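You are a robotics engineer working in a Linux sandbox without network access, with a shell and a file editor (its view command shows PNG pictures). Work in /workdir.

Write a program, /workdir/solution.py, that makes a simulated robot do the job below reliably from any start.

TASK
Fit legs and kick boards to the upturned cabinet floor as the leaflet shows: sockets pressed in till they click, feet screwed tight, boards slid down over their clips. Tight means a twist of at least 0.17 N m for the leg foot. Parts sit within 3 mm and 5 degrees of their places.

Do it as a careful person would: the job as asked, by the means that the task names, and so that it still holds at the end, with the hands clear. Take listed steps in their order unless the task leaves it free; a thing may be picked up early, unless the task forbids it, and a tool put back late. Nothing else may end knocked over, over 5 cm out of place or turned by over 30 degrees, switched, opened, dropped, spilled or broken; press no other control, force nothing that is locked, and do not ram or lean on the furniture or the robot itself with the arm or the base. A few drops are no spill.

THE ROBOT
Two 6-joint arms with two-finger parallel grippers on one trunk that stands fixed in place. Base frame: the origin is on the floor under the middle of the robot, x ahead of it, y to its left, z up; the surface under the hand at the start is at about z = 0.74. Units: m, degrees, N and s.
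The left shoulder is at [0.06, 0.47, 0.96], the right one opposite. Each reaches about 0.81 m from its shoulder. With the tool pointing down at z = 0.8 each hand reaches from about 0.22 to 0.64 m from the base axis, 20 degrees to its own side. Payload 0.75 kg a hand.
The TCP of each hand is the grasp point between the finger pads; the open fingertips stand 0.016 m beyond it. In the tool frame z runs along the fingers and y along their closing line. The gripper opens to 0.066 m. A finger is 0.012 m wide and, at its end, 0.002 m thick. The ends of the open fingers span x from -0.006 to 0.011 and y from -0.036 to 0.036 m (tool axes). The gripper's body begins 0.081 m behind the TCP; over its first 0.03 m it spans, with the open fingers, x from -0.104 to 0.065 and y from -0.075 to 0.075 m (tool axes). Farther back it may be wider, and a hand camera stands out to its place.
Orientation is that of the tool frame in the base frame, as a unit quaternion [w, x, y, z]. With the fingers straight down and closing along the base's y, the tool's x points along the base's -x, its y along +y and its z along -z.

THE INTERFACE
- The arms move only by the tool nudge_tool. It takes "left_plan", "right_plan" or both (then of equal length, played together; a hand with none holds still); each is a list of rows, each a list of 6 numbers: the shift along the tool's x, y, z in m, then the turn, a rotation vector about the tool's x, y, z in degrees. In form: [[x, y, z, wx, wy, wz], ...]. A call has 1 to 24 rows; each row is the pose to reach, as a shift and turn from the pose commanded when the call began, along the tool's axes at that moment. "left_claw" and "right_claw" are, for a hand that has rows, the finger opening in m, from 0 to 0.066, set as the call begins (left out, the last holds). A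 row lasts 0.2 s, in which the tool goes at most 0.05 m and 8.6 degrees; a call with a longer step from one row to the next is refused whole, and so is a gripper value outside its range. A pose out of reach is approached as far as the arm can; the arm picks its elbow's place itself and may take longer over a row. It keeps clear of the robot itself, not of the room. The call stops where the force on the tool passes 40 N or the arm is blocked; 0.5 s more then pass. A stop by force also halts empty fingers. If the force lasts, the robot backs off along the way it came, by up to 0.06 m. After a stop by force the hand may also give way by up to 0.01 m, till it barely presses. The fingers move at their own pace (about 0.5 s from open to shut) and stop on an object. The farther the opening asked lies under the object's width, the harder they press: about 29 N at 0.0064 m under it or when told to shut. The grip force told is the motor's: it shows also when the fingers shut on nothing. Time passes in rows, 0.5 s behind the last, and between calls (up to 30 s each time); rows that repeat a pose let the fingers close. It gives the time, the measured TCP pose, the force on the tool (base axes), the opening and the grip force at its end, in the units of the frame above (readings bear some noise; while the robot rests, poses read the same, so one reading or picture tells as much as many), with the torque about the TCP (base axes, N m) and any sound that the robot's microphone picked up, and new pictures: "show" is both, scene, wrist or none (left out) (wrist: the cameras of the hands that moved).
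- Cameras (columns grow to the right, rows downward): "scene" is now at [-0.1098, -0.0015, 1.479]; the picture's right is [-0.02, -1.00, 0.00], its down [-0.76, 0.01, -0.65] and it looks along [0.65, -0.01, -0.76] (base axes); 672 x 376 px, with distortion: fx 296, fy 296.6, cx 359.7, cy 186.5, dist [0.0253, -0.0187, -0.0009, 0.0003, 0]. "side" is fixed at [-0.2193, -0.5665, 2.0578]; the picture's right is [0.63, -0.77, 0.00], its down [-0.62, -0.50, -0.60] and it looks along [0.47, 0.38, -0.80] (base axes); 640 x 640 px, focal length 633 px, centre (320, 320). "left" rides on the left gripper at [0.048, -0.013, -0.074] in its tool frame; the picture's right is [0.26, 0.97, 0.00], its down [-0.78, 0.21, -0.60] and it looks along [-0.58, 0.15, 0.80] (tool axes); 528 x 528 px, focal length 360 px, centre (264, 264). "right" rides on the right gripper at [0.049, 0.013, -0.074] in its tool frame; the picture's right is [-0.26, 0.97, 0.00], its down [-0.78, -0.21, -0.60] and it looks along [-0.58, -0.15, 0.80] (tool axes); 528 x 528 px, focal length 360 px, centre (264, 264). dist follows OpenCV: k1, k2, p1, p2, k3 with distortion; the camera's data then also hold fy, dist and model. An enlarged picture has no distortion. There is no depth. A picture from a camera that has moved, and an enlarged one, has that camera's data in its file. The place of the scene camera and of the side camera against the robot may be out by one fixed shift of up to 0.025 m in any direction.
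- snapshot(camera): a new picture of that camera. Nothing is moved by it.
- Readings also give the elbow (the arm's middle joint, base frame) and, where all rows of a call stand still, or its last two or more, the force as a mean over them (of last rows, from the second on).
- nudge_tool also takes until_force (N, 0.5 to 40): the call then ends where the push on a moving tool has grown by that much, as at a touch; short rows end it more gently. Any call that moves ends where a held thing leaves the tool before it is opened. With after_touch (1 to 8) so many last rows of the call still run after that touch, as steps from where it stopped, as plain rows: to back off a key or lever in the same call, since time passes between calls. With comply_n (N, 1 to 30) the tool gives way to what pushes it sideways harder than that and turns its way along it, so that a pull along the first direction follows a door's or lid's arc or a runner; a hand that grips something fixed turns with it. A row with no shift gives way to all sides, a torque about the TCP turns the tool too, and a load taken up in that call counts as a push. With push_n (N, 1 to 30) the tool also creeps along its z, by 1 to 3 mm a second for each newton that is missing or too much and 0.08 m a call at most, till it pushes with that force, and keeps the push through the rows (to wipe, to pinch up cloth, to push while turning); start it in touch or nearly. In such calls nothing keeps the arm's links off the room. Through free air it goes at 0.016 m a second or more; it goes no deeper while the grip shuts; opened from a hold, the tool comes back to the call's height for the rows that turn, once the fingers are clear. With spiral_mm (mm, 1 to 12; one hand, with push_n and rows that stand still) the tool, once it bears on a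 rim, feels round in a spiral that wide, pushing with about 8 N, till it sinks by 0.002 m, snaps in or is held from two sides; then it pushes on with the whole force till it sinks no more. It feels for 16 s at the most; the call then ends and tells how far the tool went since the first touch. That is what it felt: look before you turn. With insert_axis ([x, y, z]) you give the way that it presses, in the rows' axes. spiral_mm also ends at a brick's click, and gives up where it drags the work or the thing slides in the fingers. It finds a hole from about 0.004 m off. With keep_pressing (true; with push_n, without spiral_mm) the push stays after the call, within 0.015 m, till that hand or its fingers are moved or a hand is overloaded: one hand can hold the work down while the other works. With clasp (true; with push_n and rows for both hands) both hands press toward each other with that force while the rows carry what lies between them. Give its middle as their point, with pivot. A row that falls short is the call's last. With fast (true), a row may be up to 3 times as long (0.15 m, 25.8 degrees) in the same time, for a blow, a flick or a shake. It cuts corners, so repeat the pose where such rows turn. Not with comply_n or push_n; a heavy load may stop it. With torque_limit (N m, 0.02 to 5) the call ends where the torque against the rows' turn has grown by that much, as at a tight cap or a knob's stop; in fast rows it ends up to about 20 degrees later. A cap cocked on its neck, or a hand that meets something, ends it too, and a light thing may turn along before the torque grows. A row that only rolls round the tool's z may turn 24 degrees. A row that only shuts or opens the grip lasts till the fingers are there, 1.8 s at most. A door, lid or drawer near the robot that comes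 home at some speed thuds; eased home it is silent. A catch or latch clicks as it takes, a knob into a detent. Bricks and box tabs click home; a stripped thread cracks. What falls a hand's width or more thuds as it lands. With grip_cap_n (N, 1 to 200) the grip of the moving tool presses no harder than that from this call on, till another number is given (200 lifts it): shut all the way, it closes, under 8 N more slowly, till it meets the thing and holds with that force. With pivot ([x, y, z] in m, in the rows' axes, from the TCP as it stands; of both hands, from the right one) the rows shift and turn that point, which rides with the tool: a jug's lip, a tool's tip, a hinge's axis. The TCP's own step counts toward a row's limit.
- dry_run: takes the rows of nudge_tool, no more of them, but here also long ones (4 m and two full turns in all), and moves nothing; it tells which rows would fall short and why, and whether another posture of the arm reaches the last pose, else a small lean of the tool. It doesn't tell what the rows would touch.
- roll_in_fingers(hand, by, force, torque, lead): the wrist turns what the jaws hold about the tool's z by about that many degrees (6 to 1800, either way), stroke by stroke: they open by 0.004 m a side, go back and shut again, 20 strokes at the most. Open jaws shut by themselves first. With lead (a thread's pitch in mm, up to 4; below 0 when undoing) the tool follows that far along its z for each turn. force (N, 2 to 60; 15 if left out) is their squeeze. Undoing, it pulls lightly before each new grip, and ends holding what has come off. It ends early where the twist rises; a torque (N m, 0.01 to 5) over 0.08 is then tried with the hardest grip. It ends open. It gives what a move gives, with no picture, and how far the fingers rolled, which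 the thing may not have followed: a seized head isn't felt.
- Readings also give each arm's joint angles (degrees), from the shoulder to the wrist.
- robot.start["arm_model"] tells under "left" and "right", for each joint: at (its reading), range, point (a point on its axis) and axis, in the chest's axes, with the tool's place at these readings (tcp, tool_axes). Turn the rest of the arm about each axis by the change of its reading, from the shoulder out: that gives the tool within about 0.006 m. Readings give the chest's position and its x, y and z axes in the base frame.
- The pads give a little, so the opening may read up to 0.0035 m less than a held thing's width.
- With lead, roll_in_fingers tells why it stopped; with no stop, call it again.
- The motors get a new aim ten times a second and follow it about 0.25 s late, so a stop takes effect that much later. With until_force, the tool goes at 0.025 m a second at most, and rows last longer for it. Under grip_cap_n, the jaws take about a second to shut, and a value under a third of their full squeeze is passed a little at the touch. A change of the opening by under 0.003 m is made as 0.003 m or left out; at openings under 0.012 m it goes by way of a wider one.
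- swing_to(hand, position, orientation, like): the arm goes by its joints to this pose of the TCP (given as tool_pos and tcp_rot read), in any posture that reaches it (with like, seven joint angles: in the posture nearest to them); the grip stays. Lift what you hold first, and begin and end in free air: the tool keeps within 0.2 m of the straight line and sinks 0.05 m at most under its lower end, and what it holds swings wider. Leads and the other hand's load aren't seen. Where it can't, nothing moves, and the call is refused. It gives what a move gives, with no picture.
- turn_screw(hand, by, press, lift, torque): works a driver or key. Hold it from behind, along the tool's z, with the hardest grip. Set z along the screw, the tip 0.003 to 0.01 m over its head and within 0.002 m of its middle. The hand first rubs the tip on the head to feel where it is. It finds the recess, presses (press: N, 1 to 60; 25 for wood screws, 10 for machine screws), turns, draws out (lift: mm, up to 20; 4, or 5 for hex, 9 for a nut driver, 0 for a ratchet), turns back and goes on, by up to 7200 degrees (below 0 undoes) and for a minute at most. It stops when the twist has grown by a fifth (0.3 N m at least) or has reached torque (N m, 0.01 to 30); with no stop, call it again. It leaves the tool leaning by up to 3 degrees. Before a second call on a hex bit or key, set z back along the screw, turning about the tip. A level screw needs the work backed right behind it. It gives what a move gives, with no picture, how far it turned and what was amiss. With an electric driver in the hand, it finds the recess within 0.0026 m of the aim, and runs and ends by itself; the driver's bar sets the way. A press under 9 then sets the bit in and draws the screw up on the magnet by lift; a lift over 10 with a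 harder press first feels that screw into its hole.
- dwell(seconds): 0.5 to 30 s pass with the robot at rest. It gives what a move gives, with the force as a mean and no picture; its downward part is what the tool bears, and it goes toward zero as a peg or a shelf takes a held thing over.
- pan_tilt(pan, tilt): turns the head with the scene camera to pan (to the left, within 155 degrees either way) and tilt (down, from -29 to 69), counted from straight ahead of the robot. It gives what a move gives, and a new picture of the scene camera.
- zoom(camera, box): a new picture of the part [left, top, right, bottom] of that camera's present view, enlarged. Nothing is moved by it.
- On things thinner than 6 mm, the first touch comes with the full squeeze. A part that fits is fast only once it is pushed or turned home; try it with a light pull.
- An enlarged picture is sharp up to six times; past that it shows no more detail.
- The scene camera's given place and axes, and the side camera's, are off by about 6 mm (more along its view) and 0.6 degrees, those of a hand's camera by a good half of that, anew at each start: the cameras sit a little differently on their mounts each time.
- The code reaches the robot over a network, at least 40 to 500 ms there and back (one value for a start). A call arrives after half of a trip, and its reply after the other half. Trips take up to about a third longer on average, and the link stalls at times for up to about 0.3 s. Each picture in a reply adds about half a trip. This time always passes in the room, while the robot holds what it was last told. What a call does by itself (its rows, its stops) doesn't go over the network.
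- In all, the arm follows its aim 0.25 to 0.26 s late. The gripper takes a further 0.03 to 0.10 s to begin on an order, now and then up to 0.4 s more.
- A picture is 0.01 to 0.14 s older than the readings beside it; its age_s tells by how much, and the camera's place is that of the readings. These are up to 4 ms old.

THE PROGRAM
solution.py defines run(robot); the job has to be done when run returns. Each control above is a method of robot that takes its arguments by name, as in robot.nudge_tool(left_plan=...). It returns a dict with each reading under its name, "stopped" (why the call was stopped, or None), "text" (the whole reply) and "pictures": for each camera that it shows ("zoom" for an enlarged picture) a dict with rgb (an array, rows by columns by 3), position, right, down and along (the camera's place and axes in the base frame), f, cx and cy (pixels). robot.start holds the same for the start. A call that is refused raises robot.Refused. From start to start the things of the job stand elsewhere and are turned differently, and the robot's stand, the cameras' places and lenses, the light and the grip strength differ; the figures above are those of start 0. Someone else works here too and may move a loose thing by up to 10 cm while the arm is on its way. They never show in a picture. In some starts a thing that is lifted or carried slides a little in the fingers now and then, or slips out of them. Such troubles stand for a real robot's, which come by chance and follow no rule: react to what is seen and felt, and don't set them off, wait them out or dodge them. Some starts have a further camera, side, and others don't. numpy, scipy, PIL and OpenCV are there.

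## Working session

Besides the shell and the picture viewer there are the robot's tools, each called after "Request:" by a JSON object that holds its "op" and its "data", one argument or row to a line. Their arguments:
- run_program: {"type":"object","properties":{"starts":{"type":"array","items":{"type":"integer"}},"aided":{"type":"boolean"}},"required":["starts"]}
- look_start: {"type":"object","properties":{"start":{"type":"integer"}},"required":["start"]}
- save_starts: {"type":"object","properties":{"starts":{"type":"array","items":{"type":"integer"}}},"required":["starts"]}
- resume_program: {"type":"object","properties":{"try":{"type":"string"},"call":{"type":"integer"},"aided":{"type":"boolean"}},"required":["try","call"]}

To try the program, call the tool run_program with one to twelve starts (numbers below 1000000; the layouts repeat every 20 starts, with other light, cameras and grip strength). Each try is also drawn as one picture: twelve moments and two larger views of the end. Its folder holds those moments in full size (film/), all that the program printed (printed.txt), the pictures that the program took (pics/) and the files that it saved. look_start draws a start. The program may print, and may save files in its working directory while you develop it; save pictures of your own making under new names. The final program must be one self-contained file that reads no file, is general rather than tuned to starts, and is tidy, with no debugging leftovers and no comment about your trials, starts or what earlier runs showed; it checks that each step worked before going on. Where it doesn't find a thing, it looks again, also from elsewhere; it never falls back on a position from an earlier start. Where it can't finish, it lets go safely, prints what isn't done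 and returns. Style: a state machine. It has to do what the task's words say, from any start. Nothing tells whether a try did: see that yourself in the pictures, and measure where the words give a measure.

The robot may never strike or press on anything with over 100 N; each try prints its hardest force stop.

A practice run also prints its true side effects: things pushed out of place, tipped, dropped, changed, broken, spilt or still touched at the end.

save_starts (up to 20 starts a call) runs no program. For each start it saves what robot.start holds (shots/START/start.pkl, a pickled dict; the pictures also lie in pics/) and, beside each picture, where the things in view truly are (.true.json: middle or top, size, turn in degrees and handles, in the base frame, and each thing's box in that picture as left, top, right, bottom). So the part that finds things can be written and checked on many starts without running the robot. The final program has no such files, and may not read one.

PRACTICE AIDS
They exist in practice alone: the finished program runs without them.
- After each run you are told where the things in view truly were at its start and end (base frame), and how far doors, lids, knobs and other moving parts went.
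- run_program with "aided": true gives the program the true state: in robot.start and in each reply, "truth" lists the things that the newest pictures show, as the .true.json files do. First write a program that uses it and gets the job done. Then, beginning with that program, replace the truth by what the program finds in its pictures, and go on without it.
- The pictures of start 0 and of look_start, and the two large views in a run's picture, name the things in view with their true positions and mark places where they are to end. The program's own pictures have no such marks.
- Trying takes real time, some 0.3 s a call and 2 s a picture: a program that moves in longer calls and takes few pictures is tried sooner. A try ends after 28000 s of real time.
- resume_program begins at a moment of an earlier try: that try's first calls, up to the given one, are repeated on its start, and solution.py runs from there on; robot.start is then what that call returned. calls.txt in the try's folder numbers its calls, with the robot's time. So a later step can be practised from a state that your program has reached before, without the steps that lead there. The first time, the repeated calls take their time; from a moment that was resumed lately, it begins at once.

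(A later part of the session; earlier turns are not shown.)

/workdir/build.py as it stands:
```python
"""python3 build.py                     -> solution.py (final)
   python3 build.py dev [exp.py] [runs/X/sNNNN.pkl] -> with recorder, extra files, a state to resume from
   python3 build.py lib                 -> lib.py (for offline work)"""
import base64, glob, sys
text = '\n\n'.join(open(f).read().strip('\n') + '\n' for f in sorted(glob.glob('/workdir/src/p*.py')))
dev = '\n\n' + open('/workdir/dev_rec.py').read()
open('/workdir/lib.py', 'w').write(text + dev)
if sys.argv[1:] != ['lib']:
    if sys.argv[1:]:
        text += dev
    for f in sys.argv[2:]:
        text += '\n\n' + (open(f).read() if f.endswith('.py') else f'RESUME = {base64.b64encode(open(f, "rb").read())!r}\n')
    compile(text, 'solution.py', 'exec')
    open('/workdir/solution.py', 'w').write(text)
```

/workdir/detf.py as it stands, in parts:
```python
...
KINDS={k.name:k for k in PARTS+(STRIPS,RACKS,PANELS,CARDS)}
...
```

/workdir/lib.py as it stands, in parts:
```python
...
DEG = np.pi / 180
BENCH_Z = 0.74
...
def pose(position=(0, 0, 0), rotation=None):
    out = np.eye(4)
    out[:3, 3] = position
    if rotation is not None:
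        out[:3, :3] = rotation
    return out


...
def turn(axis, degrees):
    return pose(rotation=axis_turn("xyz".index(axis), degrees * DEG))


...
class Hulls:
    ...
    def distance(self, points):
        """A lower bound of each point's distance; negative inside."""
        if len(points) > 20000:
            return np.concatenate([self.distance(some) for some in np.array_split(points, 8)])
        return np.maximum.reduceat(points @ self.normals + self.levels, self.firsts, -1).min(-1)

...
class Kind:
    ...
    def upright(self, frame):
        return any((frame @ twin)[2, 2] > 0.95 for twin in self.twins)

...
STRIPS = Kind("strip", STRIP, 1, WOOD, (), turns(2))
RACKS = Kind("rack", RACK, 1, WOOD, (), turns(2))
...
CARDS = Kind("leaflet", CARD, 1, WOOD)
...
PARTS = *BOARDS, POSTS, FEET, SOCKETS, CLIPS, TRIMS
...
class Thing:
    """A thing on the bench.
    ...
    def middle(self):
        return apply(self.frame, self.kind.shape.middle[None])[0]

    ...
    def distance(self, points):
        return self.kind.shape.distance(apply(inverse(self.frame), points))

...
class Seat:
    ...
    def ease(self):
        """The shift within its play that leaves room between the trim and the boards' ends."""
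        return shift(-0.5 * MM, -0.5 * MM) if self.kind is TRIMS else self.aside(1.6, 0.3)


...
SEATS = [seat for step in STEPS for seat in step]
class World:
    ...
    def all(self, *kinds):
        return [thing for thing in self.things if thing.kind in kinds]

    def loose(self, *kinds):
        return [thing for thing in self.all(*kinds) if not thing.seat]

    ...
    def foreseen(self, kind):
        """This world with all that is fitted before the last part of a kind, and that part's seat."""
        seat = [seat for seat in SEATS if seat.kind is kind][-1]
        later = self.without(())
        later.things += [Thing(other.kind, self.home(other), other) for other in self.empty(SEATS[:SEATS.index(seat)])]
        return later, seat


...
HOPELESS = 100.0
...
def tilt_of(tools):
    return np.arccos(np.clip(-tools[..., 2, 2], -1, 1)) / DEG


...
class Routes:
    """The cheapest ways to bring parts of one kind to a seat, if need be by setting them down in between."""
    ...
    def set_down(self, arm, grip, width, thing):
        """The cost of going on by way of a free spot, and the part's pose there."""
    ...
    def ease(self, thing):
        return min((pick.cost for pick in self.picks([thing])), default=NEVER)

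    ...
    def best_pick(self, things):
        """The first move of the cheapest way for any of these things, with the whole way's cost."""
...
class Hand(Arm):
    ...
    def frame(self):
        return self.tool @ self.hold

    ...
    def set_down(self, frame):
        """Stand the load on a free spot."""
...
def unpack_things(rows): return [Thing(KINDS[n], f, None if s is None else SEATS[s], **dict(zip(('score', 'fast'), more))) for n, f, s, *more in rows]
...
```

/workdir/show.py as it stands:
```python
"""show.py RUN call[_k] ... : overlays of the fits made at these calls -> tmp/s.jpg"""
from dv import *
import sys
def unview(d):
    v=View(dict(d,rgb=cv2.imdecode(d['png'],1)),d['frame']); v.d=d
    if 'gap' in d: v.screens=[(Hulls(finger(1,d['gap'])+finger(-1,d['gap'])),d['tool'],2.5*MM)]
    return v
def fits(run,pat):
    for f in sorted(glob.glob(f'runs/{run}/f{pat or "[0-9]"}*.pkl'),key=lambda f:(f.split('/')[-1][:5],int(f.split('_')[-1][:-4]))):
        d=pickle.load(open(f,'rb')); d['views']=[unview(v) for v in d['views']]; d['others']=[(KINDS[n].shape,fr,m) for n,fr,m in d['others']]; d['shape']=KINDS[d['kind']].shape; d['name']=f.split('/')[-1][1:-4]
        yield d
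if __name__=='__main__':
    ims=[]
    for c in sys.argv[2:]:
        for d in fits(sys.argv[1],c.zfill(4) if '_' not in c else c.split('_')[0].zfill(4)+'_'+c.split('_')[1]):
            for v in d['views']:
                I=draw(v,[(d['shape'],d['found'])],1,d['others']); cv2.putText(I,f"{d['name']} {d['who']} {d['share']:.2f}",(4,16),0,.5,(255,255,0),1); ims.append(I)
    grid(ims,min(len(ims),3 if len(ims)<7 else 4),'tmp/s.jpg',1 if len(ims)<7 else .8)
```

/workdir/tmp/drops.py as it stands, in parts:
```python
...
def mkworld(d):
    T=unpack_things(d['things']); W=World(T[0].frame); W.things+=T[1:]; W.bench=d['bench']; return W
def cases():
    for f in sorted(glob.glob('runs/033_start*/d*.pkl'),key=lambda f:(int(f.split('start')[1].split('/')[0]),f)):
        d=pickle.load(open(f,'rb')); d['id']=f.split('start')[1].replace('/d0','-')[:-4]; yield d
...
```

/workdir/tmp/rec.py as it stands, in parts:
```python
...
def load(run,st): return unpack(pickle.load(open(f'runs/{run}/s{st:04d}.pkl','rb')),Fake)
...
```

Request:
{"op": "run_program", "data": {
  "starts": [1,4,6,8,10,13,14,15,17,19],
  "aided": true
}}

```text
start 1: the program ran to its end; ended at 369 s after 162 calls; force stops 0; side effects: none; picture: runs/034_start1/film.png
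truly, at the start (base frame, m): leg post middle [0.659, 0.301, 0.78], turned 150.0 degrees; leg post middle [0.304, 0.473, 0.78], turned 161.0 degrees; leg post middle [0.672, 0.054, 0.78], turned -18.0 degrees; leg post middle [0.354, 0.584, 0.78], turned 94.0 degrees; kick board clip middle [0.334, 0.314, 0.747], turned -85.0 degrees; kick board clip middle [0.69, 0.476, 0.747], turned 16.0 degrees; kick board clip middle [0.536, 0.482, 0.747], turned -169.0 degrees; kick board clip middle [0.532, 0.632, 0.747], turned -15.0 degrees; long kick board middle [0.413, -0.236, 0.793], turned -7.0 degrees; short kick board middle [0.404, -0.311, 0.793], turned -7.0 degrees; corner trim middle [0.562, -0.398, 0.785], turned -100.0 degrees; leg socket middle [0.439, 0.489, 0.76], turned 63.0 degrees; leg socket middle [0.473, 0.362, 0.76], turned 97.0 degrees; leg socket middle [0.648, 0.125, 0.76], turned -67.0 degrees; leg socket middle [0.579, 0.385, 0.76], turned -45.0 degrees; leg foot middle [0.347, -0.16, 0.76], turned 164.0 degrees
truly, at the end (base frame, m): leg post middle [0.659, 0.301, 0.78], turned 150.0 degrees; leg post middle [0.304, 0.473, 0.78], turned 161.0 degrees; leg post middle [0.672, 0.054, 0.78], turned -18.0 degrees; leg post middle [0.354, 0.584, 0.78], turned 94.0 degrees; kick board clip middle [0.425, 0.201, 0.765], turned -87.0 degrees; kick board clip middle [0.69, 0.476, 0.747], turned 16.0 degrees; kick board clip middle [0.536, 0.482, 0.747], turned -169.0 degrees; kick board clip middle [0.532, 0.632, 0.747], turned -15.0 degrees; long kick board middle [0.412, -0.236, 0.793], turned -7.0 degrees; short kick board middle [0.532, -0.492, 0.785], turned -180.0 degrees; corner trim middle [0.28, 0.002, 0.785], turned 105.0 degrees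; leg socket middle [0.439, 0.489, 0.76], turned 63.0 degrees; leg socket middle [0.473, 0.362, 0.76], turned 97.0 degrees; leg socket middle [0.648, 0.125, 0.76], turned -67.0 degrees; leg socket middle [0.579, 0.385, 0.76], turned -45.0 degrees; leg foot middle [0.347, -0.16, 0.76], turned 164.0 degrees
Not done: 4 x socket, 4 x post, 4 x clip, 4 x foot, 1 x long board, 1 x short board, 1 x corner trim

start 4: the program ran to its end; ended at 451 s after 195 calls; force stops 0; side effects: none; picture: runs/034_start4/film.png
truly, at the start (base frame, m): leg post middle [0.703, 0.18, 0.78], turned -164.0 degrees; leg post middle [0.464, 0.53, 0.78], turned -178.0 degrees; leg post middle [0.587, 0.484, 0.78], turned 94.0 degrees; leg post middle [0.554, 0.305, 0.78], turned 30.0 degrees; kick board clip middle [0.35, 0.243, 0.747], turned 53.0 degrees; kick board clip middle [0.595, 0.219, 0.747], turned 130.0 degrees; kick board clip middle [0.357, 0.346, 0.747], turned -40.0 degrees; kick board clip middle [0.501, 0.231, 0.747], turned 15.0 degrees; long kick board middle [0.422, -0.491, 0.785], turned -51.0 degrees; short kick board middle [0.517, -0.282, 0.785], turned 2.0 degrees; corner trim middle [0.778, -0.355, 0.785], turned -63.0 degrees; leg socket middle [0.428, 0.225, 0.76], turned -169.0 degrees; leg socket middle [0.411, 0.426, 0.76], turned 95.0 degrees; leg socket middle [0.33, 0.132, 0.76], turned -14.0 degrees; leg socket middle [0.548, 0.387, 0.76], turned -48.0 degrees; leg foot middle [0.326, -0.156, 0.759], turned -72.0 degrees
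truly, at the end (base frame, m): 
Not done: 4 x socket, 4 x post, 4 x clip, 4 x foot, 1 x long board, 1 x short board, 1 x corner trim

start 6: the program ran to its end; ended at 329 s after 154 calls; force stops 0; side effects: none; picture: runs/034_start6/film.png
truly, at the start (base frame, m): leg post middle [0.364, 0.31, 0.78], turned -84.0 degrees; leg post middle [0.483, 0.348, 0.78], turned 19.0 degrees; leg post middle [0.407, 0.388, 0.78], turned 76.0 degrees; leg post middle [0.598, 0.247, 0.78], turned 169.0 degrees; kick board clip middle [0.532, 0.564, 0.747], turned -42.0 degrees; kick board clip middle [0.589, 0.331, 0.747], turned 164.0 degrees; kick board clip middle [0.382, 0.455, 0.747], turned -60.0 degrees; kick board clip middle [0.704, 0.452, 0.747], turned 38.0 degrees; long kick board middle [0.522, -0.434, 0.785], turned -174.0 degrees; short kick board middle [0.431, -0.325, 0.793], turned -12.0 degrees; corner trim middle [0.611, -0.269, 0.785], turned -148.0 degrees; leg socket middle [0.303, 0.271, 0.76], turned -85.0 degrees; leg socket middle [0.392, 0.538, 0.76], turned -14.0 degrees; leg socket middle [0.668, 0.272, 0.76], turned 59.0 degrees; leg socket middle [0.499, 0.432, 0.76], turned 85.0 degrees; leg foot middle [0.278, -0.141, 0.759], turned -119.0 degrees
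truly, at the end (base frame, m): leg post middle [0.364, 0.31, 0.78], turned -84.0 degrees; leg post middle [0.483, 0.348, 0.78], turned 19.0 degrees; leg post middle [0.29, 0.19, 0.78], turned 150.0 degrees; leg post middle [0.598, 0.247, 0.78], turned 169.0 degrees; kick board clip middle [0.306, -0.093, 0.759], turned -118.0 degrees; kick board clip middle [0.589, 0.331, 0.747], turned 164.0 degrees; kick board clip middle [0.382, 0.455, 0.747], turned -60.0 degrees; kick board clip middle [0.704, 0.452, 0.747], turned 38.0 degrees; long kick board middle [0.522, -0.434, 0.785], turned -173.0 degrees; short kick board middle [0.431, -0.325, 0.793], turned -12.0 degrees; corner trim middle [0.611, -0.269, 0.785], turned -148.0 degrees; leg socket middle [0.303, 0.271, 0.76], turned -85.0 degrees; leg socket middle [0.318, 0.575, 0.76], turned -15.0 degrees; leg socket middle [0.668, 0.272, 0.76], turned 59.0 degrees; leg socket middle [0.499, 0.432, 0.76], turned 85.0 degrees; leg foot middle [0.262, -0.507, 0.759], turned -134.0 degrees
Not done: 4 x socket, 4 x post, 4 x clip, 4 x foot, 1 x long board, 1 x short board, 1 x corner trim

start 8: the program ran to its end; ended at 348 s after 141 calls; force stops 0; side effects: none; picture: runs/034_start8/film.png
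truly, at the start (base frame, m): leg post middle [0.485, 0.361, 0.78], turned 39.0 degrees; leg post middle [0.68, 0.135, 0.78], turned -173.0 degrees; leg post middle [0.487, 0.541, 0.78], turned 15.0 degrees; leg post middle [0.692, 0.2, 0.78], turned -77.0 degrees; kick board clip middle [0.482, 0.304, 0.747], turned 94.0 degrees; kick board clip middle [0.361, 0.376, 0.747], turned 34.0 degrees; kick board clip middle [0.628, 0.462, 0.747], turned -167.0 degrees; kick board clip middle [0.388, 0.497, 0.747], turned 40.0 degrees; long kick board middle [0.479, -0.307, 0.793], turned 6.0 degrees; short kick board middle [0.526, -0.471, 0.785], turned -177.0 degrees; corner trim middle [0.666, -0.357, 0.785], turned -148.0 degrees; leg socket middle [0.493, 0.204, 0.76], turned 77.0 degrees; leg socket middle [0.662, 0.314, 0.76], turned 148.0 degrees; leg socket middle [0.592, 0.203, 0.76], turned 178.0 degrees; leg socket middle [0.362, 0.206, 0.76], turned 39.0 degrees; leg foot middle [0.314, -0.212, 0.759], turned 22.0 degrees
truly, at the end (base frame, m): leg post middle [0.485, 0.361, 0.78], turned 39.0 degrees; leg post middle [0.68, 0.135, 0.78], turned -173.0 degrees; leg post middle [0.487, 0.541, 0.78], turned 15.0 degrees; leg post middle [0.692, 0.2, 0.78], turned -77.0 degrees; kick board clip middle [0.482, 0.304, 0.747], turned 94.0 degrees; kick board clip middle [0.361, 0.376, 0.747], turned 34.0 degrees; kick board clip middle [0.628, 0.462, 0.747], turned -167.0 degrees; kick board clip middle [0.388, 0.497, 0.747], turned 40.0 degrees; long kick board middle [0.479, -0.307, 0.793], turned 6.0 degrees; short kick board middle [0.526, -0.471, 0.785], turned -177.0 degrees; corner trim middle [0.33, 0.117, 0.785], turned -137.0 degrees; leg socket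 middle [0.493, 0.204, 0.76], turned 77.0 degrees; leg socket middle [0.328, -0.121, 0.76], turned 90.0 degrees; leg socket middle [0.593, 0.206, 0.76], turned -176.0 degrees; leg socket middle [0.362, 0.206, 0.76], turned 39.0 degrees; leg foot middle [0.314, -0.212, 0.759], turned 22.0 degrees
Not done: 4 x socket, 4 x post, 4 x clip, 4 x foot, 1 x long board, 1 x short board, 1 x corner trim

start 10: the program ran to its end; ended at 594 s after 199 calls; force stops 0; side effects: leg board side on the floor; picture: runs/034_start10/film.png
truly, at the start (base frame, m): leg post middle [0.727, 0.314, 0.78], turned 128.0 degrees; leg post middle [0.696, 0.24, 0.78], turned 51.0 degrees; leg post middle [0.417, 0.21, 0.78], turned -129.0 degrees; leg post middle [0.62, 0.318, 0.78], turned 27.0 degrees; kick board clip middle [0.557, 0.402, 0.747], turned -7.0 degrees; kick board clip middle [0.529, 0.517, 0.747], turned 135.0 degrees; kick board clip middle [0.53, 0.251, 0.747], turned -176.0 degrees; kick board clip middle [0.456, 0.413, 0.747], turned -73.0 degrees; long kick board middle [0.376, -0.414, 0.785], turned -70.0 degrees; short kick board middle [0.694, -0.401, 0.785], turned -12.0 degrees; corner trim middle [0.587, -0.321, 0.785], turned 51.0 degrees; leg socket middle [0.42, 0.328, 0.76], turned 143.0 degrees; leg socket middle [0.334, 0.457, 0.76], turned 33.0 degrees; leg socket middle [0.619, 0.517, 0.76], turned -123.0 degrees; leg socket middle [0.303, 0.358, 0.76], turned 112.0 degrees; leg foot middle [0.376, -0.2, 0.767], turned -98.0 degrees
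truly, at the end (base frame, m): leg post middle [0.727, 0.314, 0.78], turned 128.0 degrees; leg post middle [0.696, 0.24, 0.78], turned 51.0 degrees; leg post middle [0.335, -0.568, 0.78], turned 60.0 degrees; leg post middle [0.62, 0.318, 0.78], turned 27.0 degrees; kick board clip middle [0.557, 0.402, 0.747], turned -7.0 degrees; kick board clip middle [0.529, 0.517, 0.747], turned 135.0 degrees; kick board clip middle [0.53, 0.251, 0.747], turned -176.0 degrees; kick board clip middle [0.456, 0.413, 0.747], turned -73.0 degrees; long kick board middle [0.47, -0.142, 0.784], turned -100.0 degrees; short kick board middle [0.164, -0.304, 0.011], turned -146.0 degrees; corner trim middle [0.587, -0.321, 0.785], turned 51.0 degrees; leg socket middle [0.42, 0.328, 0.76], turned 143.0 degrees; leg socket middle [0.334, 0.457, 0.76], turned 33.0 degrees; leg socket middle [0.619, 0.517, 0.76], turned -123.0 degrees; leg socket middle [0.303, 0.358, 0.76], turned 112.0 degrees; leg foot middle [0.376, -0.2, 0.767], turned -95.0 degrees
Not done: 4 x socket, 4 x post, 4 x clip, 4 x foot, 1 x long board, 1 x short board, 1 x corner trim

start 13: the program ran to its end; ended at 629 s after 268 calls; force stops 0; side effects: leg socket on the floor; picture: runs/034_start13/film.png
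truly, at the start (base frame, m): leg post middle [0.457, 0.337, 0.78], turned 43.0 degrees; leg post middle [0.314, 0.282, 0.78], turned 179.0 degrees; leg post middle [0.651, 0.141, 0.78], turned -41.0 degrees; leg post middle [0.698, 0.439, 0.78], turned -107.0 degrees; kick board clip middle [0.308, 0.376, 0.747], turned -133.0 degrees; kick board clip middle [0.57, 0.478, 0.747], turned 80.0 degrees; kick board clip middle [0.578, 0.289, 0.747], turned 151.0 degrees; kick board clip middle [0.678, 0.335, 0.747], turned 147.0 degrees; long kick board middle [0.412, -0.371, 0.793], turned -5.0 degrees; short kick board middle [0.422, -0.546, 0.785], turned -153.0 degrees; corner trim middle [0.698, -0.476, 0.785], turned 156.0 degrees; leg socket middle [0.347, 0.157, 0.76], turned 88.0 degrees; leg socket middle [0.547, 0.174, 0.76], turned 65.0 degrees; leg socket middle [0.449, 0.149, 0.76], turned -22.0 degrees; leg socket middle [0.471, 0.262, 0.76], turned 0.0 degrees; leg foot middle [0.29, -0.3, 0.76], turned -102.0 degrees
truly, at the end (base frame, m): leg post middle [0.457, 0.337, 0.78], turned 43.0 degrees; leg post middle [0.314, 0.282, 0.78], turned 179.0 degrees; leg post middle [0.651, 0.141, 0.78], turned -41.0 degrees; leg post middle [0.698, 0.439, 0.78], turned -107.0 degrees; kick board clip middle [0.308, 0.376, 0.747], turned -133.0 degrees; kick board clip middle [0.57, 0.478, 0.747], turned 80.0 degrees; kick board clip middle [0.355, 0.116, 0.764], turned -87.0 degrees; kick board clip middle [0.678, 0.335, 0.747], turned 147.0 degrees; long kick board middle [0.412, -0.372, 0.793], turned -5.0 degrees; short kick board middle [0.422, -0.546, 0.785], turned -153.0 degrees; corner trim middle [0.322, -0.435, 0.754], turned -158.0 degrees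; leg socket middle [0.347, 0.157, 0.76], turned 88.0 degrees; leg socket middle [0.547, 0.174, 0.76], turned 65.0 degrees; leg socket middle [0.632, 0.537, 0.025], turned 167.0 degrees; leg socket middle [0.471, 0.262, 0.76], turned 0.0 degrees; leg foot middle [0.29, -0.3, 0.76], turned -102.0 degrees
Not done: 4 x socket, 4 x post, 4 x clip, 4 x foot, 1 x long board, 1 x short board, 1 x corner trim

start 14: the program ran to its end; ended at 343 s after 123 calls; force stops 0; side effects: none; picture: runs/034_start14/film.png
truly, at the start (base frame, m): leg post middle [0.437, 0.127, 0.78], turned 124.0 degrees; leg post middle [0.294, 0.33, 0.78], turned -162.0 degrees; leg post middle [0.48, 0.305, 0.78], turned -1.0 degrees; leg post middle [0.57, 0.296, 0.78], turned -43.0 degrees; kick board clip middle [0.512, 0.223, 0.747], turned 159.0 degrees; kick board clip middle [0.404, 0.266, 0.747], turned -39.0 degrees; kick board clip middle [0.421, 0.385, 0.747], turned -140.0 degrees; kick board clip middle [0.635, 0.112, 0.747], turned 105.0 degrees; long kick board middle [0.41, -0.463, 0.793], turned -2.0 degrees; short kick board middle [0.344, -0.628, 0.751], turned -40.0 degrees; corner trim middle [0.571, -0.518, 0.785], turned 175.0 degrees; leg socket middle [0.512, 0.126, 0.76], turned -93.0 degrees; leg socket middle [0.66, 0.19, 0.76], turned 168.0 degrees; leg socket middle [0.301, 0.19, 0.76], turned -165.0 degrees; leg socket middle [0.625, 0.421, 0.76], turned 116.0 degrees; leg foot middle [0.268, -0.358, 0.757], turned 40.0 degrees
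truly, at the end (base frame, m): leg post middle [0.432, 0.128, 0.78], turned 109.0 degrees; leg post middle [0.294, 0.33, 0.78], turned -162.0 degrees; leg post middle [0.48, 0.305, 0.78], turned -1.0 degrees; leg post middle [0.57, 0.296, 0.78], turned -43.0 degrees; kick board clip middle [0.512, 0.223, 0.747], turned 159.0 degrees; kick board clip middle [0.459, -0.05, 0.765], turned -148.0 degrees; kick board clip middle [0.421, 0.385, 0.747], turned -140.0 degrees; kick board clip middle [0.635, 0.112, 0.747], turned 105.0 degrees; long kick board middle [0.315, -0.549, 0.781], turned 16.0 degrees; short kick board middle [0.344, -0.628, 0.751], turned -40.0 degrees; corner trim middle [0.571, -0.518, 0.785], turned 175.0 degrees; leg socket middle [0.512, 0.126, 0.76], turned -93.0 degrees; leg socket middle [0.66, 0.19, 0.76], turned 168.0 degrees; leg socket middle [0.301, 0.19, 0.76], turned -165.0 degrees; leg socket middle [0.512, -0.012, 0.783], turned -37.0 degrees; leg foot middle [0.268, -0.358, 0.757], turned 40.0 degrees
Not done: 4 x socket, 4 x post, 4 x clip, 4 x foot, 1 x long board, 1 x short board, 1 x corner trim

start 15: the program ran to its end; ended at 539 s after 201 calls; force stops 0; side effects: none; picture: runs/034_start15/film.png
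truly, at the start (base frame, m): leg post middle [0.521, 0.289, 0.78], turned -37.0 degrees; leg post middle [0.584, 0.243, 0.78], turned -119.0 degrees; leg post middle [0.656, -0.097, 0.78], turned -100.0 degrees; leg post middle [0.593, 0.303, 0.78], turned 2.0 degrees; kick board clip middle [0.506, 0.212, 0.747], turned 147.0 degrees; kick board clip middle [0.65, 0.112, 0.747], turned 111.0 degrees; kick board clip middle [0.367, 0.224, 0.747], turned 91.0 degrees; kick board clip middle [0.456, 0.105, 0.747], turned 173.0 degrees; long kick board middle [0.275, -0.308, 0.785], turned -89.0 degrees; short kick board middle [0.545, -0.558, 0.785], turned -98.0 degrees; corner trim middle [0.66, -0.562, 0.785], turned -43.0 degrees; leg socket middle [0.279, 0.059, 0.76], turned -4.0 degrees; leg socket middle [0.38, 0.111, 0.76], turned 87.0 degrees; leg socket middle [0.333, 0.414, 0.76], turned -41.0 degrees; leg socket middle [0.504, 0.367, 0.76], turned 92.0 degrees; leg foot middle [0.653, -0.376, 0.759], turned 148.0 degrees
truly, at the end (base frame, m): leg post middle [0.289, -0.055, 0.78], turned -46.0 degrees; leg post middle [0.584, 0.243, 0.78], turned -119.0 degrees; leg post middle [0.656, -0.097, 0.78], turned -100.0 degrees; leg post middle [0.593, 0.303, 0.78], turned 2.0 degrees; kick board clip middle [0.506, 0.212, 0.747], turned 147.0 degrees; kick board clip middle [0.65, 0.112, 0.747], turned 111.0 degrees; kick board clip middle [0.367, 0.224, 0.747], turned 91.0 degrees; kick board clip middle [0.543, 0.08, 0.747], turned -95.0 degrees; long kick board middle [0.275, -0.308, 0.785], turned -89.0 degrees; short kick board middle [0.601, -0.447, 0.751], turned -135.0 degrees; corner trim middle [0.66, -0.562, 0.785], turned -43.0 degrees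; leg socket middle [0.279, 0.06, 0.76], turned -7.0 degrees; leg socket middle [0.401, 0.104, 0.76], turned -29.0 degrees; leg socket middle [0.333, 0.414, 0.76], turned -41.0 degrees; leg socket middle [0.504, 0.367, 0.76], turned 92.0 degrees; leg foot middle [0.966, -0.337, 0.751], turned 92.0 degrees
Not done: 4 x socket, 4 x post, 4 x clip, 4 x foot, 1 x long board, 1 x short board, 1 x corner trim

start 17: the program ran to its end; ended at 539 s after 183 calls; force stops 0; side effects: none; picture: runs/034_start17/film.png
truly, at the start (base frame, m): leg post middle [0.638, -0.096, 0.78], turned -69.0 degrees; leg post middle [0.489, 0.111, 0.78], turned -160.0 degrees; leg post middle [0.542, 0.168, 0.78], turned 49.0 degrees; leg post middle [0.561, 0.256, 0.78], turned 144.0 degrees; kick board clip middle [0.292, 0.32, 0.747], turned -93.0 degrees; kick board clip middle [0.304, 0.162, 0.747], turned 80.0 degrees; kick board clip middle [0.414, 0.114, 0.747], turned -97.0 degrees; kick board clip middle [0.609, 0.172, 0.747], turned -167.0 degrees; long kick board middle [0.417, -0.429, 0.793], turned -6.0 degrees; short kick board middle [0.409, -0.505, 0.793], turned -6.0 degrees; corner trim middle [0.598, -0.512, 0.785], turned 32.0 degrees; leg socket middle [0.346, 0.238, 0.76], turned -112.0 degrees; leg socket middle [0.339, 0.418, 0.76], turned 37.0 degrees; leg socket middle [0.765, 0.252, 0.76], turned -20.0 degrees; leg socket middle [0.678, 0.316, 0.76], turned 13.0 degrees; leg foot middle [0.668, -0.18, 0.759], turned 122.0 degrees
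truly, at the end (base frame, m): leg post middle [0.638, -0.096, 0.78], turned -69.0 degrees; leg post middle [0.489, 0.111, 0.78], turned -160.0 degrees; leg post middle [0.542, 0.168, 0.78], turned 49.0 degrees; leg post middle [0.561, 0.256, 0.78], turned 144.0 degrees; kick board clip middle [0.292, 0.32, 0.747], turned -93.0 degrees; kick board clip middle [0.304, 0.162, 0.747], turned 80.0 degrees; kick board clip middle [0.414, 0.114, 0.747], turned -97.0 degrees; kick board clip middle [0.609, 0.172, 0.747], turned -167.0 degrees; long kick board middle [0.482, -0.399, 0.775], turned -18.0 degrees; short kick board middle [0.409, -0.505, 0.793], turned -6.0 degrees; corner trim middle [0.598, -0.512, 0.785], turned 32.0 degrees; leg socket middle [0.338, 0.089, 0.765], turned 121.0 degrees; leg socket middle [0.339, 0.418, 0.76], turned 37.0 degrees; leg socket middle [0.765, 0.252, 0.76], turned -20.0 degrees; leg socket middle [0.678, 0.316, 0.76], turned 13.0 degrees; leg foot middle [0.668, -0.18, 0.759], turned 122.0 degrees
Not done: 4 x socket, 4 x post, 4 x clip, 4 x foot, 1 x long board, 1 x short board, 1 x corner trim

start 19: the program ran to its end; ended at 393 s after 173 calls; force stops 0; side effects: none; picture: runs/034_start19/film.png
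truly, at the start (base frame, m): leg post middle [0.292, -0.09, 0.78], turned -166.0 degrees; leg post middle [0.719, 0.213, 0.78], turned 35.0 degrees; leg post middle [0.537, 0.148, 0.78], turned 82.0 degrees; leg post middle [0.451, 0.335, 0.78], turned 2.0 degrees; kick board clip middle [0.334, 0.419, 0.747], turned -101.0 degrees; kick board clip middle [0.656, 0.404, 0.747], turned -162.0 degrees; kick board clip middle [0.613, 0.131, 0.747], turned -164.0 degrees; kick board clip middle [0.599, 0.22, 0.747], turned -111.0 degrees; long kick board middle [0.4, -0.409, 0.793], turned -1.0 degrees; short kick board middle [0.398, -0.485, 0.793], turned -1.0 degrees; corner trim middle [0.672, -0.26, 0.785], turned 118.0 degrees; leg socket middle [0.339, 0.096, 0.76], turned 98.0 degrees; leg socket middle [0.366, 0.211, 0.76], turned 11.0 degrees; leg socket middle [0.417, 0.109, 0.76], turned -80.0 degrees; leg socket middle [0.492, 0.234, 0.76], turned -109.0 degrees; leg foot middle [0.66, -0.354, 0.759], turned 141.0 degrees
truly, at the end (base frame, m): 
Not done: 4 x socket, 4 x post, 4 x clip, 4 x foot, 1 x long board, 1 x short board, 1 x corner trim
```

```bash
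cd /workdir && python3 build.py; for d in runs/034_start*; do echo "## $d"; grep ">>>\|RECOVER\|NEW.*LYING\|Traceback\|END" $d/o.txt | grep -v "Not done" | cut -c1-190; done; cat tmp/det_a.txt; echo; cat tmp/det_f.txt
```

```text
## runs/034_start1
[77] >>> DROPPED short board [ 443. -277.  894.]
[83]   NEW [('short ', 395, -403, 0.76, 'LYING')] missing []
[83] == RECOVER short board right at [ 395. -403.  751.] [0. 1. 0.] tilt 30 cost 3.5 w 27 real=300
[104] >>> RESULT short board ok 1
[114] >>> DROPPED clip [431. 201. 903.]
[120] >>> RESULT clip ok 0
[134] >>> DROPPED corner trim [ 457. -141.  907.]
[140]   NEW [('corner', 434, -88, 0.53, 'LYING')] missing []
[140] == RECOVER corner trim right at [434. -88. 754.] [1. 0. 0.] tilt 30 cost 1.5 w 28 real=1336
[162] >>> RESULT corner trim ok 1
[162] END t=368 real=1391/288
## runs/034_start10
[76] >>> DROPPED post [387.  98. 904.]
[82]   NEW [('post', 417, 33, 0.83, 'LYING')] missing []
[82] == RECOVER post right at [417.  33. 773.] [-1.  0.  0.] tilt 35 cost 0.7 w 29 real=576
[101] >>> RESULT post ok 1
[114] >>> DROPPED short board [ 340. -335.  928.]
[133] >>> RESULT short board NO WAY 1 [ 0.04 -0.91  0.41]
[147] >>> DROPPED long board [ 408. -140.  913.]
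[153]   NEW [('strip', 501, -321, 0.06, 'up'), ('long b', 483, -143, 0.53, 'LYING'), ('foot', 554, -230, 0.37, 'LYING')] missing ['short board', 'foot']
[199] END t=594 real=1678/390
## runs/034_start13
[77] >>> DROPPED clip [356. 115. 893.]
[83] >>> RESULT clip ok 0
[98] >>> DROPPED socket [378.  49. 918.]
[148] >>> RESULT socket missing 0
[160] >>> DROPPED corner trim [ 409. -446.  896.]
[166]   NEW [('corner', 323, -436, 0.63, 'LYING')] missing ['socket']
[210] == RECOVER corner trim right at [ 323. -436.  754.] [1. 0. 0.] tilt 20 cost 1.4 w 28 real=1461
[214] >>> Setback: the fingers did not get down beside the corner trim.
[268] END t=629 real=1608/436
## runs/034_start14
[76] >>> DROPPED clip [464.  -8. 894.]
[82] >>> RESULT clip ok 0
[92] >>> DROPPED long board [ 348. -514.  895.]
[100] >>> RESULT long board NO WAY 1 [ 0.02 -0.92 -0.4 ]
[113] >>> DROPPED socket [458.  91. 926.]
[119]   NEW [('clip', 459, -53, 0.74, 'up'), ('socket', 512, -16, 0.64, 'LYING')] missing ['long board']
[121] >>> RESULT socket NO WAY 1 [-0.97  0.   -0.26]
[123] END t=343 real=1244/241
## runs/034_start15
[77] >>> DROPPED short board [ 564. -400.  891.]
[83]   NEW [('short ', 594, -442, 0.65, 'LYING'), ('foot', 676, -244, 0.52, 'LYING')] missing []
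[83] >>> RESULT short board NO WAY 1 [ 0. -1.  0.]
[94] >>> DROPPED socket [351.  69. 904.]
[100]   NEW [('clip', 536, 83, 0.72, 'up'), ('socket', 462, 121, 0.68, 'LYING')] missing []
[100] == RECOVER socket left at [462. 121. 760.] [-0.  0. -1.] tilt 30 cost 2.6 w 53 real=630
[120] == RECOVER socket left at [271. 523. 765.] [ 0.97  0.   -0.26] tilt 45 cost 1.0 w 41 real=855
[143] >>> RESULT socket ok 2
[153] >>> DROPPED post [356. -24. 905.]
[159]   NEW [('post', 258, -2, 0.52, 'LYING')] missing []
[159] == RECOVER post right at [258.  -2. 755.] [-0.01  1.    0.01] tilt 9 cost 1.4 w 29 real=1236
[180] == RECOVER post right at [ 295. -521.  755.] [-0.  1.  0.] tilt 30 cost 0.5 w 29 real=1443
[201] >>> RESULT post ok 2
[201] END t=538 real=1497/371
## runs/034_start17
[76] >>> DROPPED foot [ 377. -460.  911.]
[82]   NEW [('foot', 373, -468, 0.55, 'LYING')] missing []
[82] >>> RESULT foot NO WAY 1 [ 0.02 -0.01 -1.  ]
[92] >>> DROPPED long board [ 477. -434.  907.]
[98]   NEW [('long b', 478, -400, 0.77, 'LYING'), ('rack', 407, -470, 0.47, 'up')] missing []
[98] >>> RESULT long board NO WAY 1 [ 0.13 -0.97  0.2 ]
[108] >>> DROPPED socket [495.  37. 901.]
[114]   NEW [('socket', 534, 18, 0.77, 'LYING')] missing []
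[114] == RECOVER socket right at [534.  18. 784.] [-0.8  -0.    0.59] tilt 36 cost 1.9 w 41 real=1075
[136] == RECOVER socket right at [ 272. -235.  765.] [-0.97  0.   -0.26] tilt 40 cost 0.8 w 41 real=1267
[140] >>> Setback: the right arm was kept from its aim.
[142] >>> Setback: the right arm was kept from its aim.
[149] == RECOVER socket right at [ 271. -233.  765.] [-0.97  0.   -0.26] tilt 55 cost 2.0 w 41 real=1387
[155] >>> Setback: the right arm was kept from its aim.
[157] >>> Setback: the right arm was kept from its aim.
[164] == RECOVER socket right at [ 271. -234.  765.] [-0.97  0.   -0.26] tilt 25 cost 0.6 w 41 real=1479
[183] END t=539 real=1530/350
## runs/034_start19
[79] >>> DROPPED post [ 432. -464.  902.]
[85] == RECOVER post right at [ 437. -461.  814.] [ 0.01 -0.03  1.  ] tilt 2 cost 2.4 w 29 real=344
[104] >>> RESULT post ok 1
[114] >>> DROPPED clip [438.   7. 910.]
[120] >>> RESULT clip ok 0
[131] >>> DROPPED short board [ 352. -333.  909.]
[137]   NEW [('short ', 378, -276, 0.8, 'LYING')] missing []
[137] >>> RESULT short board NO WAY 1 [ 0.06 -1.    0.  ]
[147] >>> DROPPED foot [ 360. -299.  924.]
[153]   NEW [('foot', 270, -273, 0.56, 'LYING')] missing []
[153] >>> RESULT foot NO WAY 1 [-0.  0. -1.]
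[155] >>> Setback: a socket is not where it was.
[167] >>> RESULT socket ok 0
[173] END t=393 real=1004/284
## runs/034_start4
[77] >>> DROPPED clip [391. 169. 907.]
[83] >>> RESULT clip ok 0
[93] >>> DROPPED short board [ 477. -216.  917.]
[99]   NEW [('short ', 530, -199, 0.4, 'LYING'), ('foot', 433, -170, 0.47, 'LYING')] missing []
[108] == RECOVER short board right at [ 504. -184.  790.] [-0.12  0.98  0.15] tilt 27 cost 3.5 w 27 real=454
[138] >>> RESULT short board ok 1
[150] >>> DROPPED corner trim [ 430. -429.  922.]
[156]   NEW [('corner', 466, -419, 0.6, 'LYING')] missing []
[156] == RECOVER corner trim right at [ 466. -419.  788.] [1.   0.01 0.01] tilt 30 cost 0.5 w 28 real=1291
[181]   NEW [('corner', 730, -167, 0.51, 'LYING')] missing []
[181] == RECOVER corner trim right at [ 730. -167.  791.] [-0.97  0.24 -0.1 ] tilt 56 cost 9.7 w 28 real=1642
[183] >>> Setback: a corner trim is not where it was.
[195] END t=449 real=1691/341
## runs/034_start6
[67] >>> Setback: a socket is not where it was.
[79] >>> RESULT socket ok 0
[90] >>> DROPPED post [425. 107. 913.]
[96]   NEW [('post', 481, 172, 0.75, 'LYING')] missing []
[96] == RECOVER post left at [481. 172. 773.] [-1.  0.  0.] tilt 35 cost 0.8 w 29 real=500
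[117] >>> RESULT post ok 1
[130] >>> DROPPED clip [340. -91. 908.]
[136]   NEW [('clip', 307, -93, 0.8, 'LYING')] missing []
[136] >>> RESULT clip NO WAY 1 [ 0. -1.  0.]
[148] >>> DROPPED foot [ 404. -357.  904.]
[154]   NEW [('foot', 263, -507, 0.64, 'LYING')] missing []
[154] >>> RESULT foot NO WAY 1 [-0.  0. -1.]
[154] END t=328 real=1400/261
## runs/034_start8
[76] >>> DROPPED socket [603. 160. 921.]
[82]   NEW [('socket', 619, 153, 0.62, 'LYING')] missing []
[82] == RECOVER socket left at [619. 153. 781.] [ 0.17 -0.5   0.85] tilt 22 cost 0.3 w 41 real=409
[105] >>> RESULT socket ok 1
[116] >>> DROPPED corner trim [ 493. -127.  914.]
[122]   NEW [('corner', 414, -193, 0.61, 'LYING')] missing []
[122] == RECOVER corner trim right at [ 414. -193.  775.] [-1.    0.02  0.01] tilt 29 cost 0.7 w 28 real=1239
[141] >>> RESULT corner trim ok 1
[141] END t=347 real=1289/246
0 31s co52 MISSING []
2 21s st56 lo58!!11mm0d sh58!!12mm0d MISSING ['rack']
4 20s st55 po59!!7mm10d co47!!5mm47d MISSING []
6 26s st54 MISSING []
8 29s st36 po78!!7mm6d MISSING []
10 32s st14 sh52 MISSING []
12 105s st46 sh56 co52 MISSING []
14 180s st54 sh67!!4mm90dL lo58 fo63L MISSING []
16 148s sh55 MISSING []
18 232s st55 sh62!!13mm1d lo65!!14mm1d co62!!14mm0d MISSING []
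1 17s st31 sh57 MISSING []
3 26s st35 sh69!!16mm1d cl72!!11mm1d cl64!!11mm1d co60!!17mm0d MISSING ['rack']
5 28s st54 sh58 co48 MISSING []
7 25s st50 ra55 po56!!2mm16d MISSING []
9 32s st57 co55 MISSING []
11 34s st54 MISSING []
13 120s st49 fo53 MISSING []
15 215s st50 co50!!9mm11d MISSING []
17 213s st56 ra54 co66!!8mm4d MISSING []
19 176s st54 ra54 cl62!!15mm90d co56 MISSING []
```

```bash
cd /workdir && pkill -f detf.py; cat tmp/o1 tmp/o2; cat > tmp/rests.py <<'E'
import sys; sys.path.insert(0,'/workdir'); sys.path.insert(0,'/workdir/tmp')
import os; os.environ['OMP_NUM_THREADS']=os.environ['OPENBLAS_NUM_THREADS']='1'
from rec import *
import multiprocessing as mp
def one(a):
    K,k,place,yaw=KINDS[a[0]],*a[1:]
    j=load('032_start60',864); W=j.world
    W.things=[W.panel]+W.all(CARDS,STRIPS,RACKS)
    later,seat=W.foreseen(K); W.things=later.things
    t=Thing(K,pose((*place,BENCH_Z))@turn('z',yaw)@K.rests[k]); W.things.append(t); out=[]; t0=time.time()
    for n in range(5):
        r=Routes(W,j.hands,seat); c,p=r.best_pick([t])
        out.append(f'{c:.1f}')
        if c>HOPELESS or r.spots is None or n==0 and 'q' in sys.argv: break
        c2,spot=r.set_down(p.arm,p.grip,p.width,t)
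        if spot is None: break
        out.append(f'{p.arm.side[0]} {tilt_of(t.frame@p.approach):.0f}>{tilt_of(spot@p.grip):.0f} {spot[2,:3].round(1)} {(spot[:3,3]*1e3).round()}'); t.frame=spot
        if K.upright(spot): break
    print(K.name,k,K.rests[k][2,:3].round(1),place,' '.join(out),f'{time.time()-t0:.0f}s',flush=True)
if __name__=='__main__':
    A=[(K.name,k,(.42,.33),20) for K in PARTS for k in range(1,len(K.rests)) if len(sys.argv)<3 or K.name in sys.argv]
    with mp.Pool(2) as p: p.map(one,A,1)
E
python3 - <<'E'
import sys; sys.path.insert(0,'tmp')
from drops import *
F={i:(T,n) for i,T,n in pickle.load(open('tmp/dfound.pkl','rb'))}
C=collections.defaultdict(list)
for d in cases():
    K=KINDS[d['kind']]
    if d['id'] in F: T,n=F[d['id']]; T=unpack_things(T); new=[T[k] for k in n]
    else:
        B=mkworld(d['before']); new=[t for t in mkworld(d['after']).things if t.kind is K and not any(np.allclose(t.frame,b.frame) for b in B.things)]
    if new:
        s=[max((new[0].frame@tw)[2,:3]@r[2,:3] for tw in K.twins) for r in K.rests]
        C[K.name].append(f'{np.argmax(s)}' + ('' if max(s)>.97 else '~'))
for k,v in C.items(): print(k,collections.Counter(v))
E
time python3 tmp/rests.py q
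```

```text
0 475s co52 MISSING []
2 202s st56 lo58!!11mm0d sh58!!12mm0d MISSING ['rack']
4 102s st55 po59!!7mm10d co47!!5mm47d MISSING []
6 45s st54 MISSING []
8 49s st36 po78!!7mm6d MISSING []
10 24s st14 sh52 MISSING []
12 44s st46 sh56 co52 MISSING []
1 288s st31 sh57 MISSING []
3 332s st35 sh69!!16mm1d cl72!!11mm1d cl64!!11mm1d co60!!17mm0d MISSING ['rack']
5 157s st54 sh58 co48 MISSING []
7 58s st50 ra55 MISSING []
9 54s st57 co55 MISSING []
11 35s st54 MISSING []
short board Counter({'2': 2, '1': 2, '0~': 1})
long board Counter({'2': 4, '1': 3, '2~': 1})
corner trim Counter({'1~': 3, '1': 2, '2~': 1, '0': 1, '3': 1})
foot Counter({'1': 7, '1~': 4, '2': 4})
post Counter({'1': 14, '1~': 2, '0': 2, '2~': 1})
clip Counter({'0': 7, '2': 1})
socket Counter({'1~': 3, '0': 3, '1': 2, '0~': 1})
long board 2 [ 0. -1.  0.] (0.42, 0.33) 1000.0 10s
long board 1 [0. 1. 0.] (0.42, 0.33) 9.3 12s
long board 3 [-0.  0. -1.] (0.42, 0.33) 20.5 17s
short board 1 [0. 1. 0.] (0.42, 0.33) 12.8 21s
short board 2 [ 0. -1.  0.] (0.42, 0.33) 1000.0 12s
post 1 [-1.  0.  0.] (0.42, 0.33) 3.6 0s
short board 3 [-0.  0. -1.] (0.42, 0.33) 17.4 21s
foot 1 [-0.9  0.2  0.5] (0.42, 0.33) 1.2 0s
post 2 [-0.  0. -1.] (0.42, 0.33) 7.6 64s
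socket 1 [-1.   0.  -0.3] (0.42, 0.33) 4.5 0s
socket 2 [-0.  0. -1.] (0.42, 0.33) 9.6 21s
clip 1 [ 0. -1.  0.] (0.42, 0.33) 3.9 0s
foot 2 [-0.  0. -1.] (0.42, 0.33) 14.6 93s
clip 2 [1. 0. 0.] (0.42, 0.33) 5.9 83s
corner trim 2 [-1.  0.  0.] (0.42, 0.33) 4.2 0s
corner trim 1 [1. 0. 0.] (0.42, 0.33) 6.3 148s
corner trim 3 [-0.7 -0.7  0. ] (0.42, 0.33) 11.3 158s
real	6m7.190s
user	10m23.124s
sys	0m32.982s
```

```bash
cd /workdir && cat > tmp/rests2.py <<'E'
import sys; sys.path.insert(0,'/workdir'); sys.path.insert(0,'/workdir/tmp')
import os; os.environ['OMP_NUM_THREADS']=os.environ['OPENBLAS_NUM_THREADS']='1'
from rec import *
import multiprocessing as mp
def one(a):
    run,st,K,near=a; K=KINDS[K]
    j=load(run,st); W=j.world
    t=min(W.loose(K),key=lambda t:np.linalg.norm(t.middle[:2]*1e3-near))
    W.things=[x for x in W.things if x is t or x.kind not in PARTS or x.kind not in [s.kind for s in SEATS[:[s.kind for s in SEATS].index(K)+4]]]
    later,seat=W.foreseen(K); W.things=[x for x in later.things if x is t or not x.seat or x.distance(t.middle[None])[0]>.04]
    out=[]; t0=time.time()
    for n in range(4):
        r=Routes(W,j.hands,seat); c,p=r.best_pick([t])
        out.append(f'{c:.1f} (ease {r.ease(t):.1f})')
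        if c>HOPELESS or r.spots is None: break
        c2,spot=r.set_down(p.arm,p.grip,p.width,t)
        if spot is None: break
        out.append(f'{p.arm.side[0]} w{p.width*1e3:.0f} {tilt_of(t.frame@p.approach):.0f}>{tilt_of(spot@p.grip):.0f} {spot[2,:3].round(1)} {(spot[:3,3]*1e3).round()}'); t.frame=spot
        break
    print(a,' '.join(out),f'{time.time()-t0:.0f}s',flush=True)
if __name__=='__main__':
    A=[('034_start17',82,'foot',(373,-468)),('034_start19',153,'foot',(270,-273)),('034_start6',154,'foot',(263,-507)),('034_start6',136,'clip',(307,-93)),('034_start14',121,'socket',(512,-16))]
    with mp.Pool(2) as p: p.map(one,A,1)
E
time python3 tmp/rests2.py; sed -n 1,60p src/p4_arm.py | head -5 >/dev/null; grep -n -A12 "def hand_body\|def finger" src/*.py; sed -n '/^\[136\] == RECOVER/,/^\[164\]/p' runs/034_start17/o.txt | cut -c1-170
```

```text
('034_start17', 82, 'foot', (373, -468)) 17.3 (ease 3.8) r w20 10>10 [ 0. -0. -1.] [ 356. -103.  796.] 70s
('034_start19', 153, 'foot', (270, -273)) 14.3 (ease 2.0) r w20 50>69 [0.5 0.7 0.5] [351. -83. 767.] 73s
('034_start6', 136, 'clip', (307, -93)) 1000.0 (ease 1000.0) 74s
('034_start6', 154, 'foot', (263, -507)) 14.4 (ease 2.2) r w20 50>69 [-0.7 -0.5  0.5] [405.  45. 767.] 80s
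('034_start14', 121, 'socket', (512, -16)) 202.4 (ease 2.3) 22s
src/p2_shapes.py:126:def finger(side, opening):
src/p2_shapes.py-127-    """The corners of a finger's blade and of its root, in the tool's frame."""
src/p2_shapes.py-128-    sections = np.array([[16, 1, 4, 0, 2.5], [-3, -6, 11, 1, 7], [-30, -18, 19, 3, 19], [-54, -27, 27, 5, 26],
src/p2_shapes.py-129-                         [-62, -27, 27, 5, 28], [-82, -24, 24, 4, 33]]) * MM
src/p2_shapes.py-130-    corners = np.array([[[x, side * (opening / 2 + y), z] for x in spans[:2] for y in spans[2:]]
src/p2_shapes.py-131-                        for z, *spans in sections])
src/p2_shapes.py-132-    return [corners[:4].reshape(-1, 3), corners[3:].reshape(-1, 3)]
src/p2_shapes.py-133-
src/p2_shapes.py-134-
src/p2_shapes.py-135-@functools.cache
src/p2_shapes.py:136:def fingers(opening):
src/p2_shapes.py-137-    return Hulls(finger(1, opening) + finger(-1, opening))
src/p2_shapes.py-138-
src/p2_shapes.py-139-
src/p2_shapes.py:140:def hand_body(side):
src/p2_shapes.py-141-    return [part.corners() for part in (box(28, 76, (-106, -79)), box((26, 64), (2 * side, -25 * side), (-99, -75)),
src/p2_shapes.py-142-                                        box((-118, -40), 27, (-142, -101)), box((-42, 30), 30, (-215, -90)))]
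src/p2_shapes.py-143-
src/p2_shapes.py-144-
src/p2_shapes.py-145-FLOOR_Z = BENCH_Z + 18 * MM
src/p2_shapes.py-146-CORNERS = np.array([[-1, 1, 0], [-1, -1, 0], [1, -1, 0], [1, 1, 0]])
src/p2_shapes.py-147-LEGS = CORNERS * [65 * MM, 85 * MM, 0]
src/p2_shapes.py-148-HOLES = (LEGS[:, None] + CORNERS * 16 * MM).reshape(-1, 3)
src/p2_shapes.py-149-
src/p2_shapes.py-150-
src/p2_shapes.py-151-def board(length, rails):
src/p2_shapes.py-152-    strips = [box((x + side * inner, x + side * 13.4), y, (0, 90))
[136] == RECOVER socket right at [ 272. -235.  765.] [-0.97  0.   -0.26] tilt 40 cost 0.8 w 41 real=1267
[139]   seen [-1.4  1.8  0.   0.   0.  -0.3] 0.83
[140] >>> Setback: the right arm was kept from its aim.
[141]     free [-5.1  4.  41.4 -0.4 -0.1  0.5] [ 0. -1.  2.]
[142] >>> Setback: the right arm was kept from its aim.
[149]   floor [-0.    0.01 -0.  ] 0.80
[149] == RECOVER socket right at [ 271. -233.  765.] [-0.97  0.   -0.26] tilt 55 cost 2.0 w 41 real=1387
[152]   seen [ 0.4 -0.8  0.  -0.   0.   0.3] 0.81
[153]     free [-2.6 12.6 17.9  1.4  0.1  0.3] [ 1. -0.  2.]
[154]     free [-1.9 12.8 17.   1.7 -0.4  0.2] [-1. -1.  2.]
[155] >>> Setback: the right arm was kept from its aim.
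[156]     free [-5.5 15.4 20.3  1.3 -0.2  0.6] [ 0.  1. -0.]
[157] >>> Setback: the right arm was kept from its aim.
[164]   floor [-0.   -0.01 -0.  ] 0.80
real	2m50.371s
user	5m3.869s
sys	0m13.494s
```

```bash
cd /workdir && python3 - <<'E'
import sys; sys.path.insert(0,'tmp')
from rec import *
L=pickle.load(open('runs/034_start17/log.pkl','rb'))['log']
for e in L:
    if e['n'] in (138,139,140,141,142,152,153,154,155,156,157,167,168,169,170):
        r=e['reply']; k='right_joint angles' if 'right_joint angles' in r else [x for x in r if x.startswith('right') and 'joint' in x][0]
        print(e['n'],e['name'],np.round(r['right_tool_pos'],3),np.round(r[k]),'aim',np.round(e['aims'][1]/DEG),'elbow',np.round(r['right_elbow'],2),r.get('stopped'),np.round(r['right_ft_force']))
E
grep -n "kept from its aim" -B22 src/p4_arm.py | sed -n 1,60p; grep -c "kept from" runs/03[012]*/o.txt | grep -v ":0"
```

```text
138 nudge_tool [ 0.26 -0.2   0.83] [ 72.  27.   0. 109. -32.  73. -38.] aim [ 47.   6. 109. -23.  85. -38.] elbow [ 0.12 -0.29  1.2 ] None [0. 0. 2.]
164-                tools = chain(self.shoulder, between)[0]
165-                steps = pose_step(inverse(tools[:-1]) @ tools[1:])
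166-                if np.linalg.norm(steps.reshape(-1, 2, 3) / [[0.046], [7.4 * DEG]], axis=2).max() < pace:
167-                    break
168-            rows += list(between[1:])
169-            last = aim
170-        return np.array(rows)
171-
172-    def send(self, aims, claw=None, **options):
173-        """Play joint aims as rows of the tool's motion."""
174-        rows, self.wanted = self.rows_to(aims, 3 if options.get("fast") else 1), aims[-1]
175-        if claw is not None:
176-            options[self.side + "_claw"] = float(np.clip(claw, 0, OPEN))
177-        while len(rows):
178-            steps = pose_step(inverse(chain(self.shoulder, self.aim)[0]) @ chain(self.shoulder, rows[:24])[0])
179-            steps[:, 3:] /= DEG
180-            count = np.argmax(np.r_[np.linalg.norm(steps[:, 3:], axis=1) > 100, True])
181-            reply = self.robot.nudge_tool(**{self.side + "_plan": steps[:count].tolist()}, **options)
182-            self.aim, rows = rows[count - 1], rows[count:]
183-            self.read(reply)
184-            if reply["stopped"] or "out of reach" in reply["text"] and abs(self.aim - self.joints).max() > 4 * DEG:
185-                self.aim = self.joints + self.lead(self.joints, 0)
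186:                raise Trouble(f"the {self.side} arm was {reply['stopped'] or 'kept from its aim'}")Traceback (most recent call last):
  File "<stdin>", line 6, in <module>
IndexError: list index out of range
```

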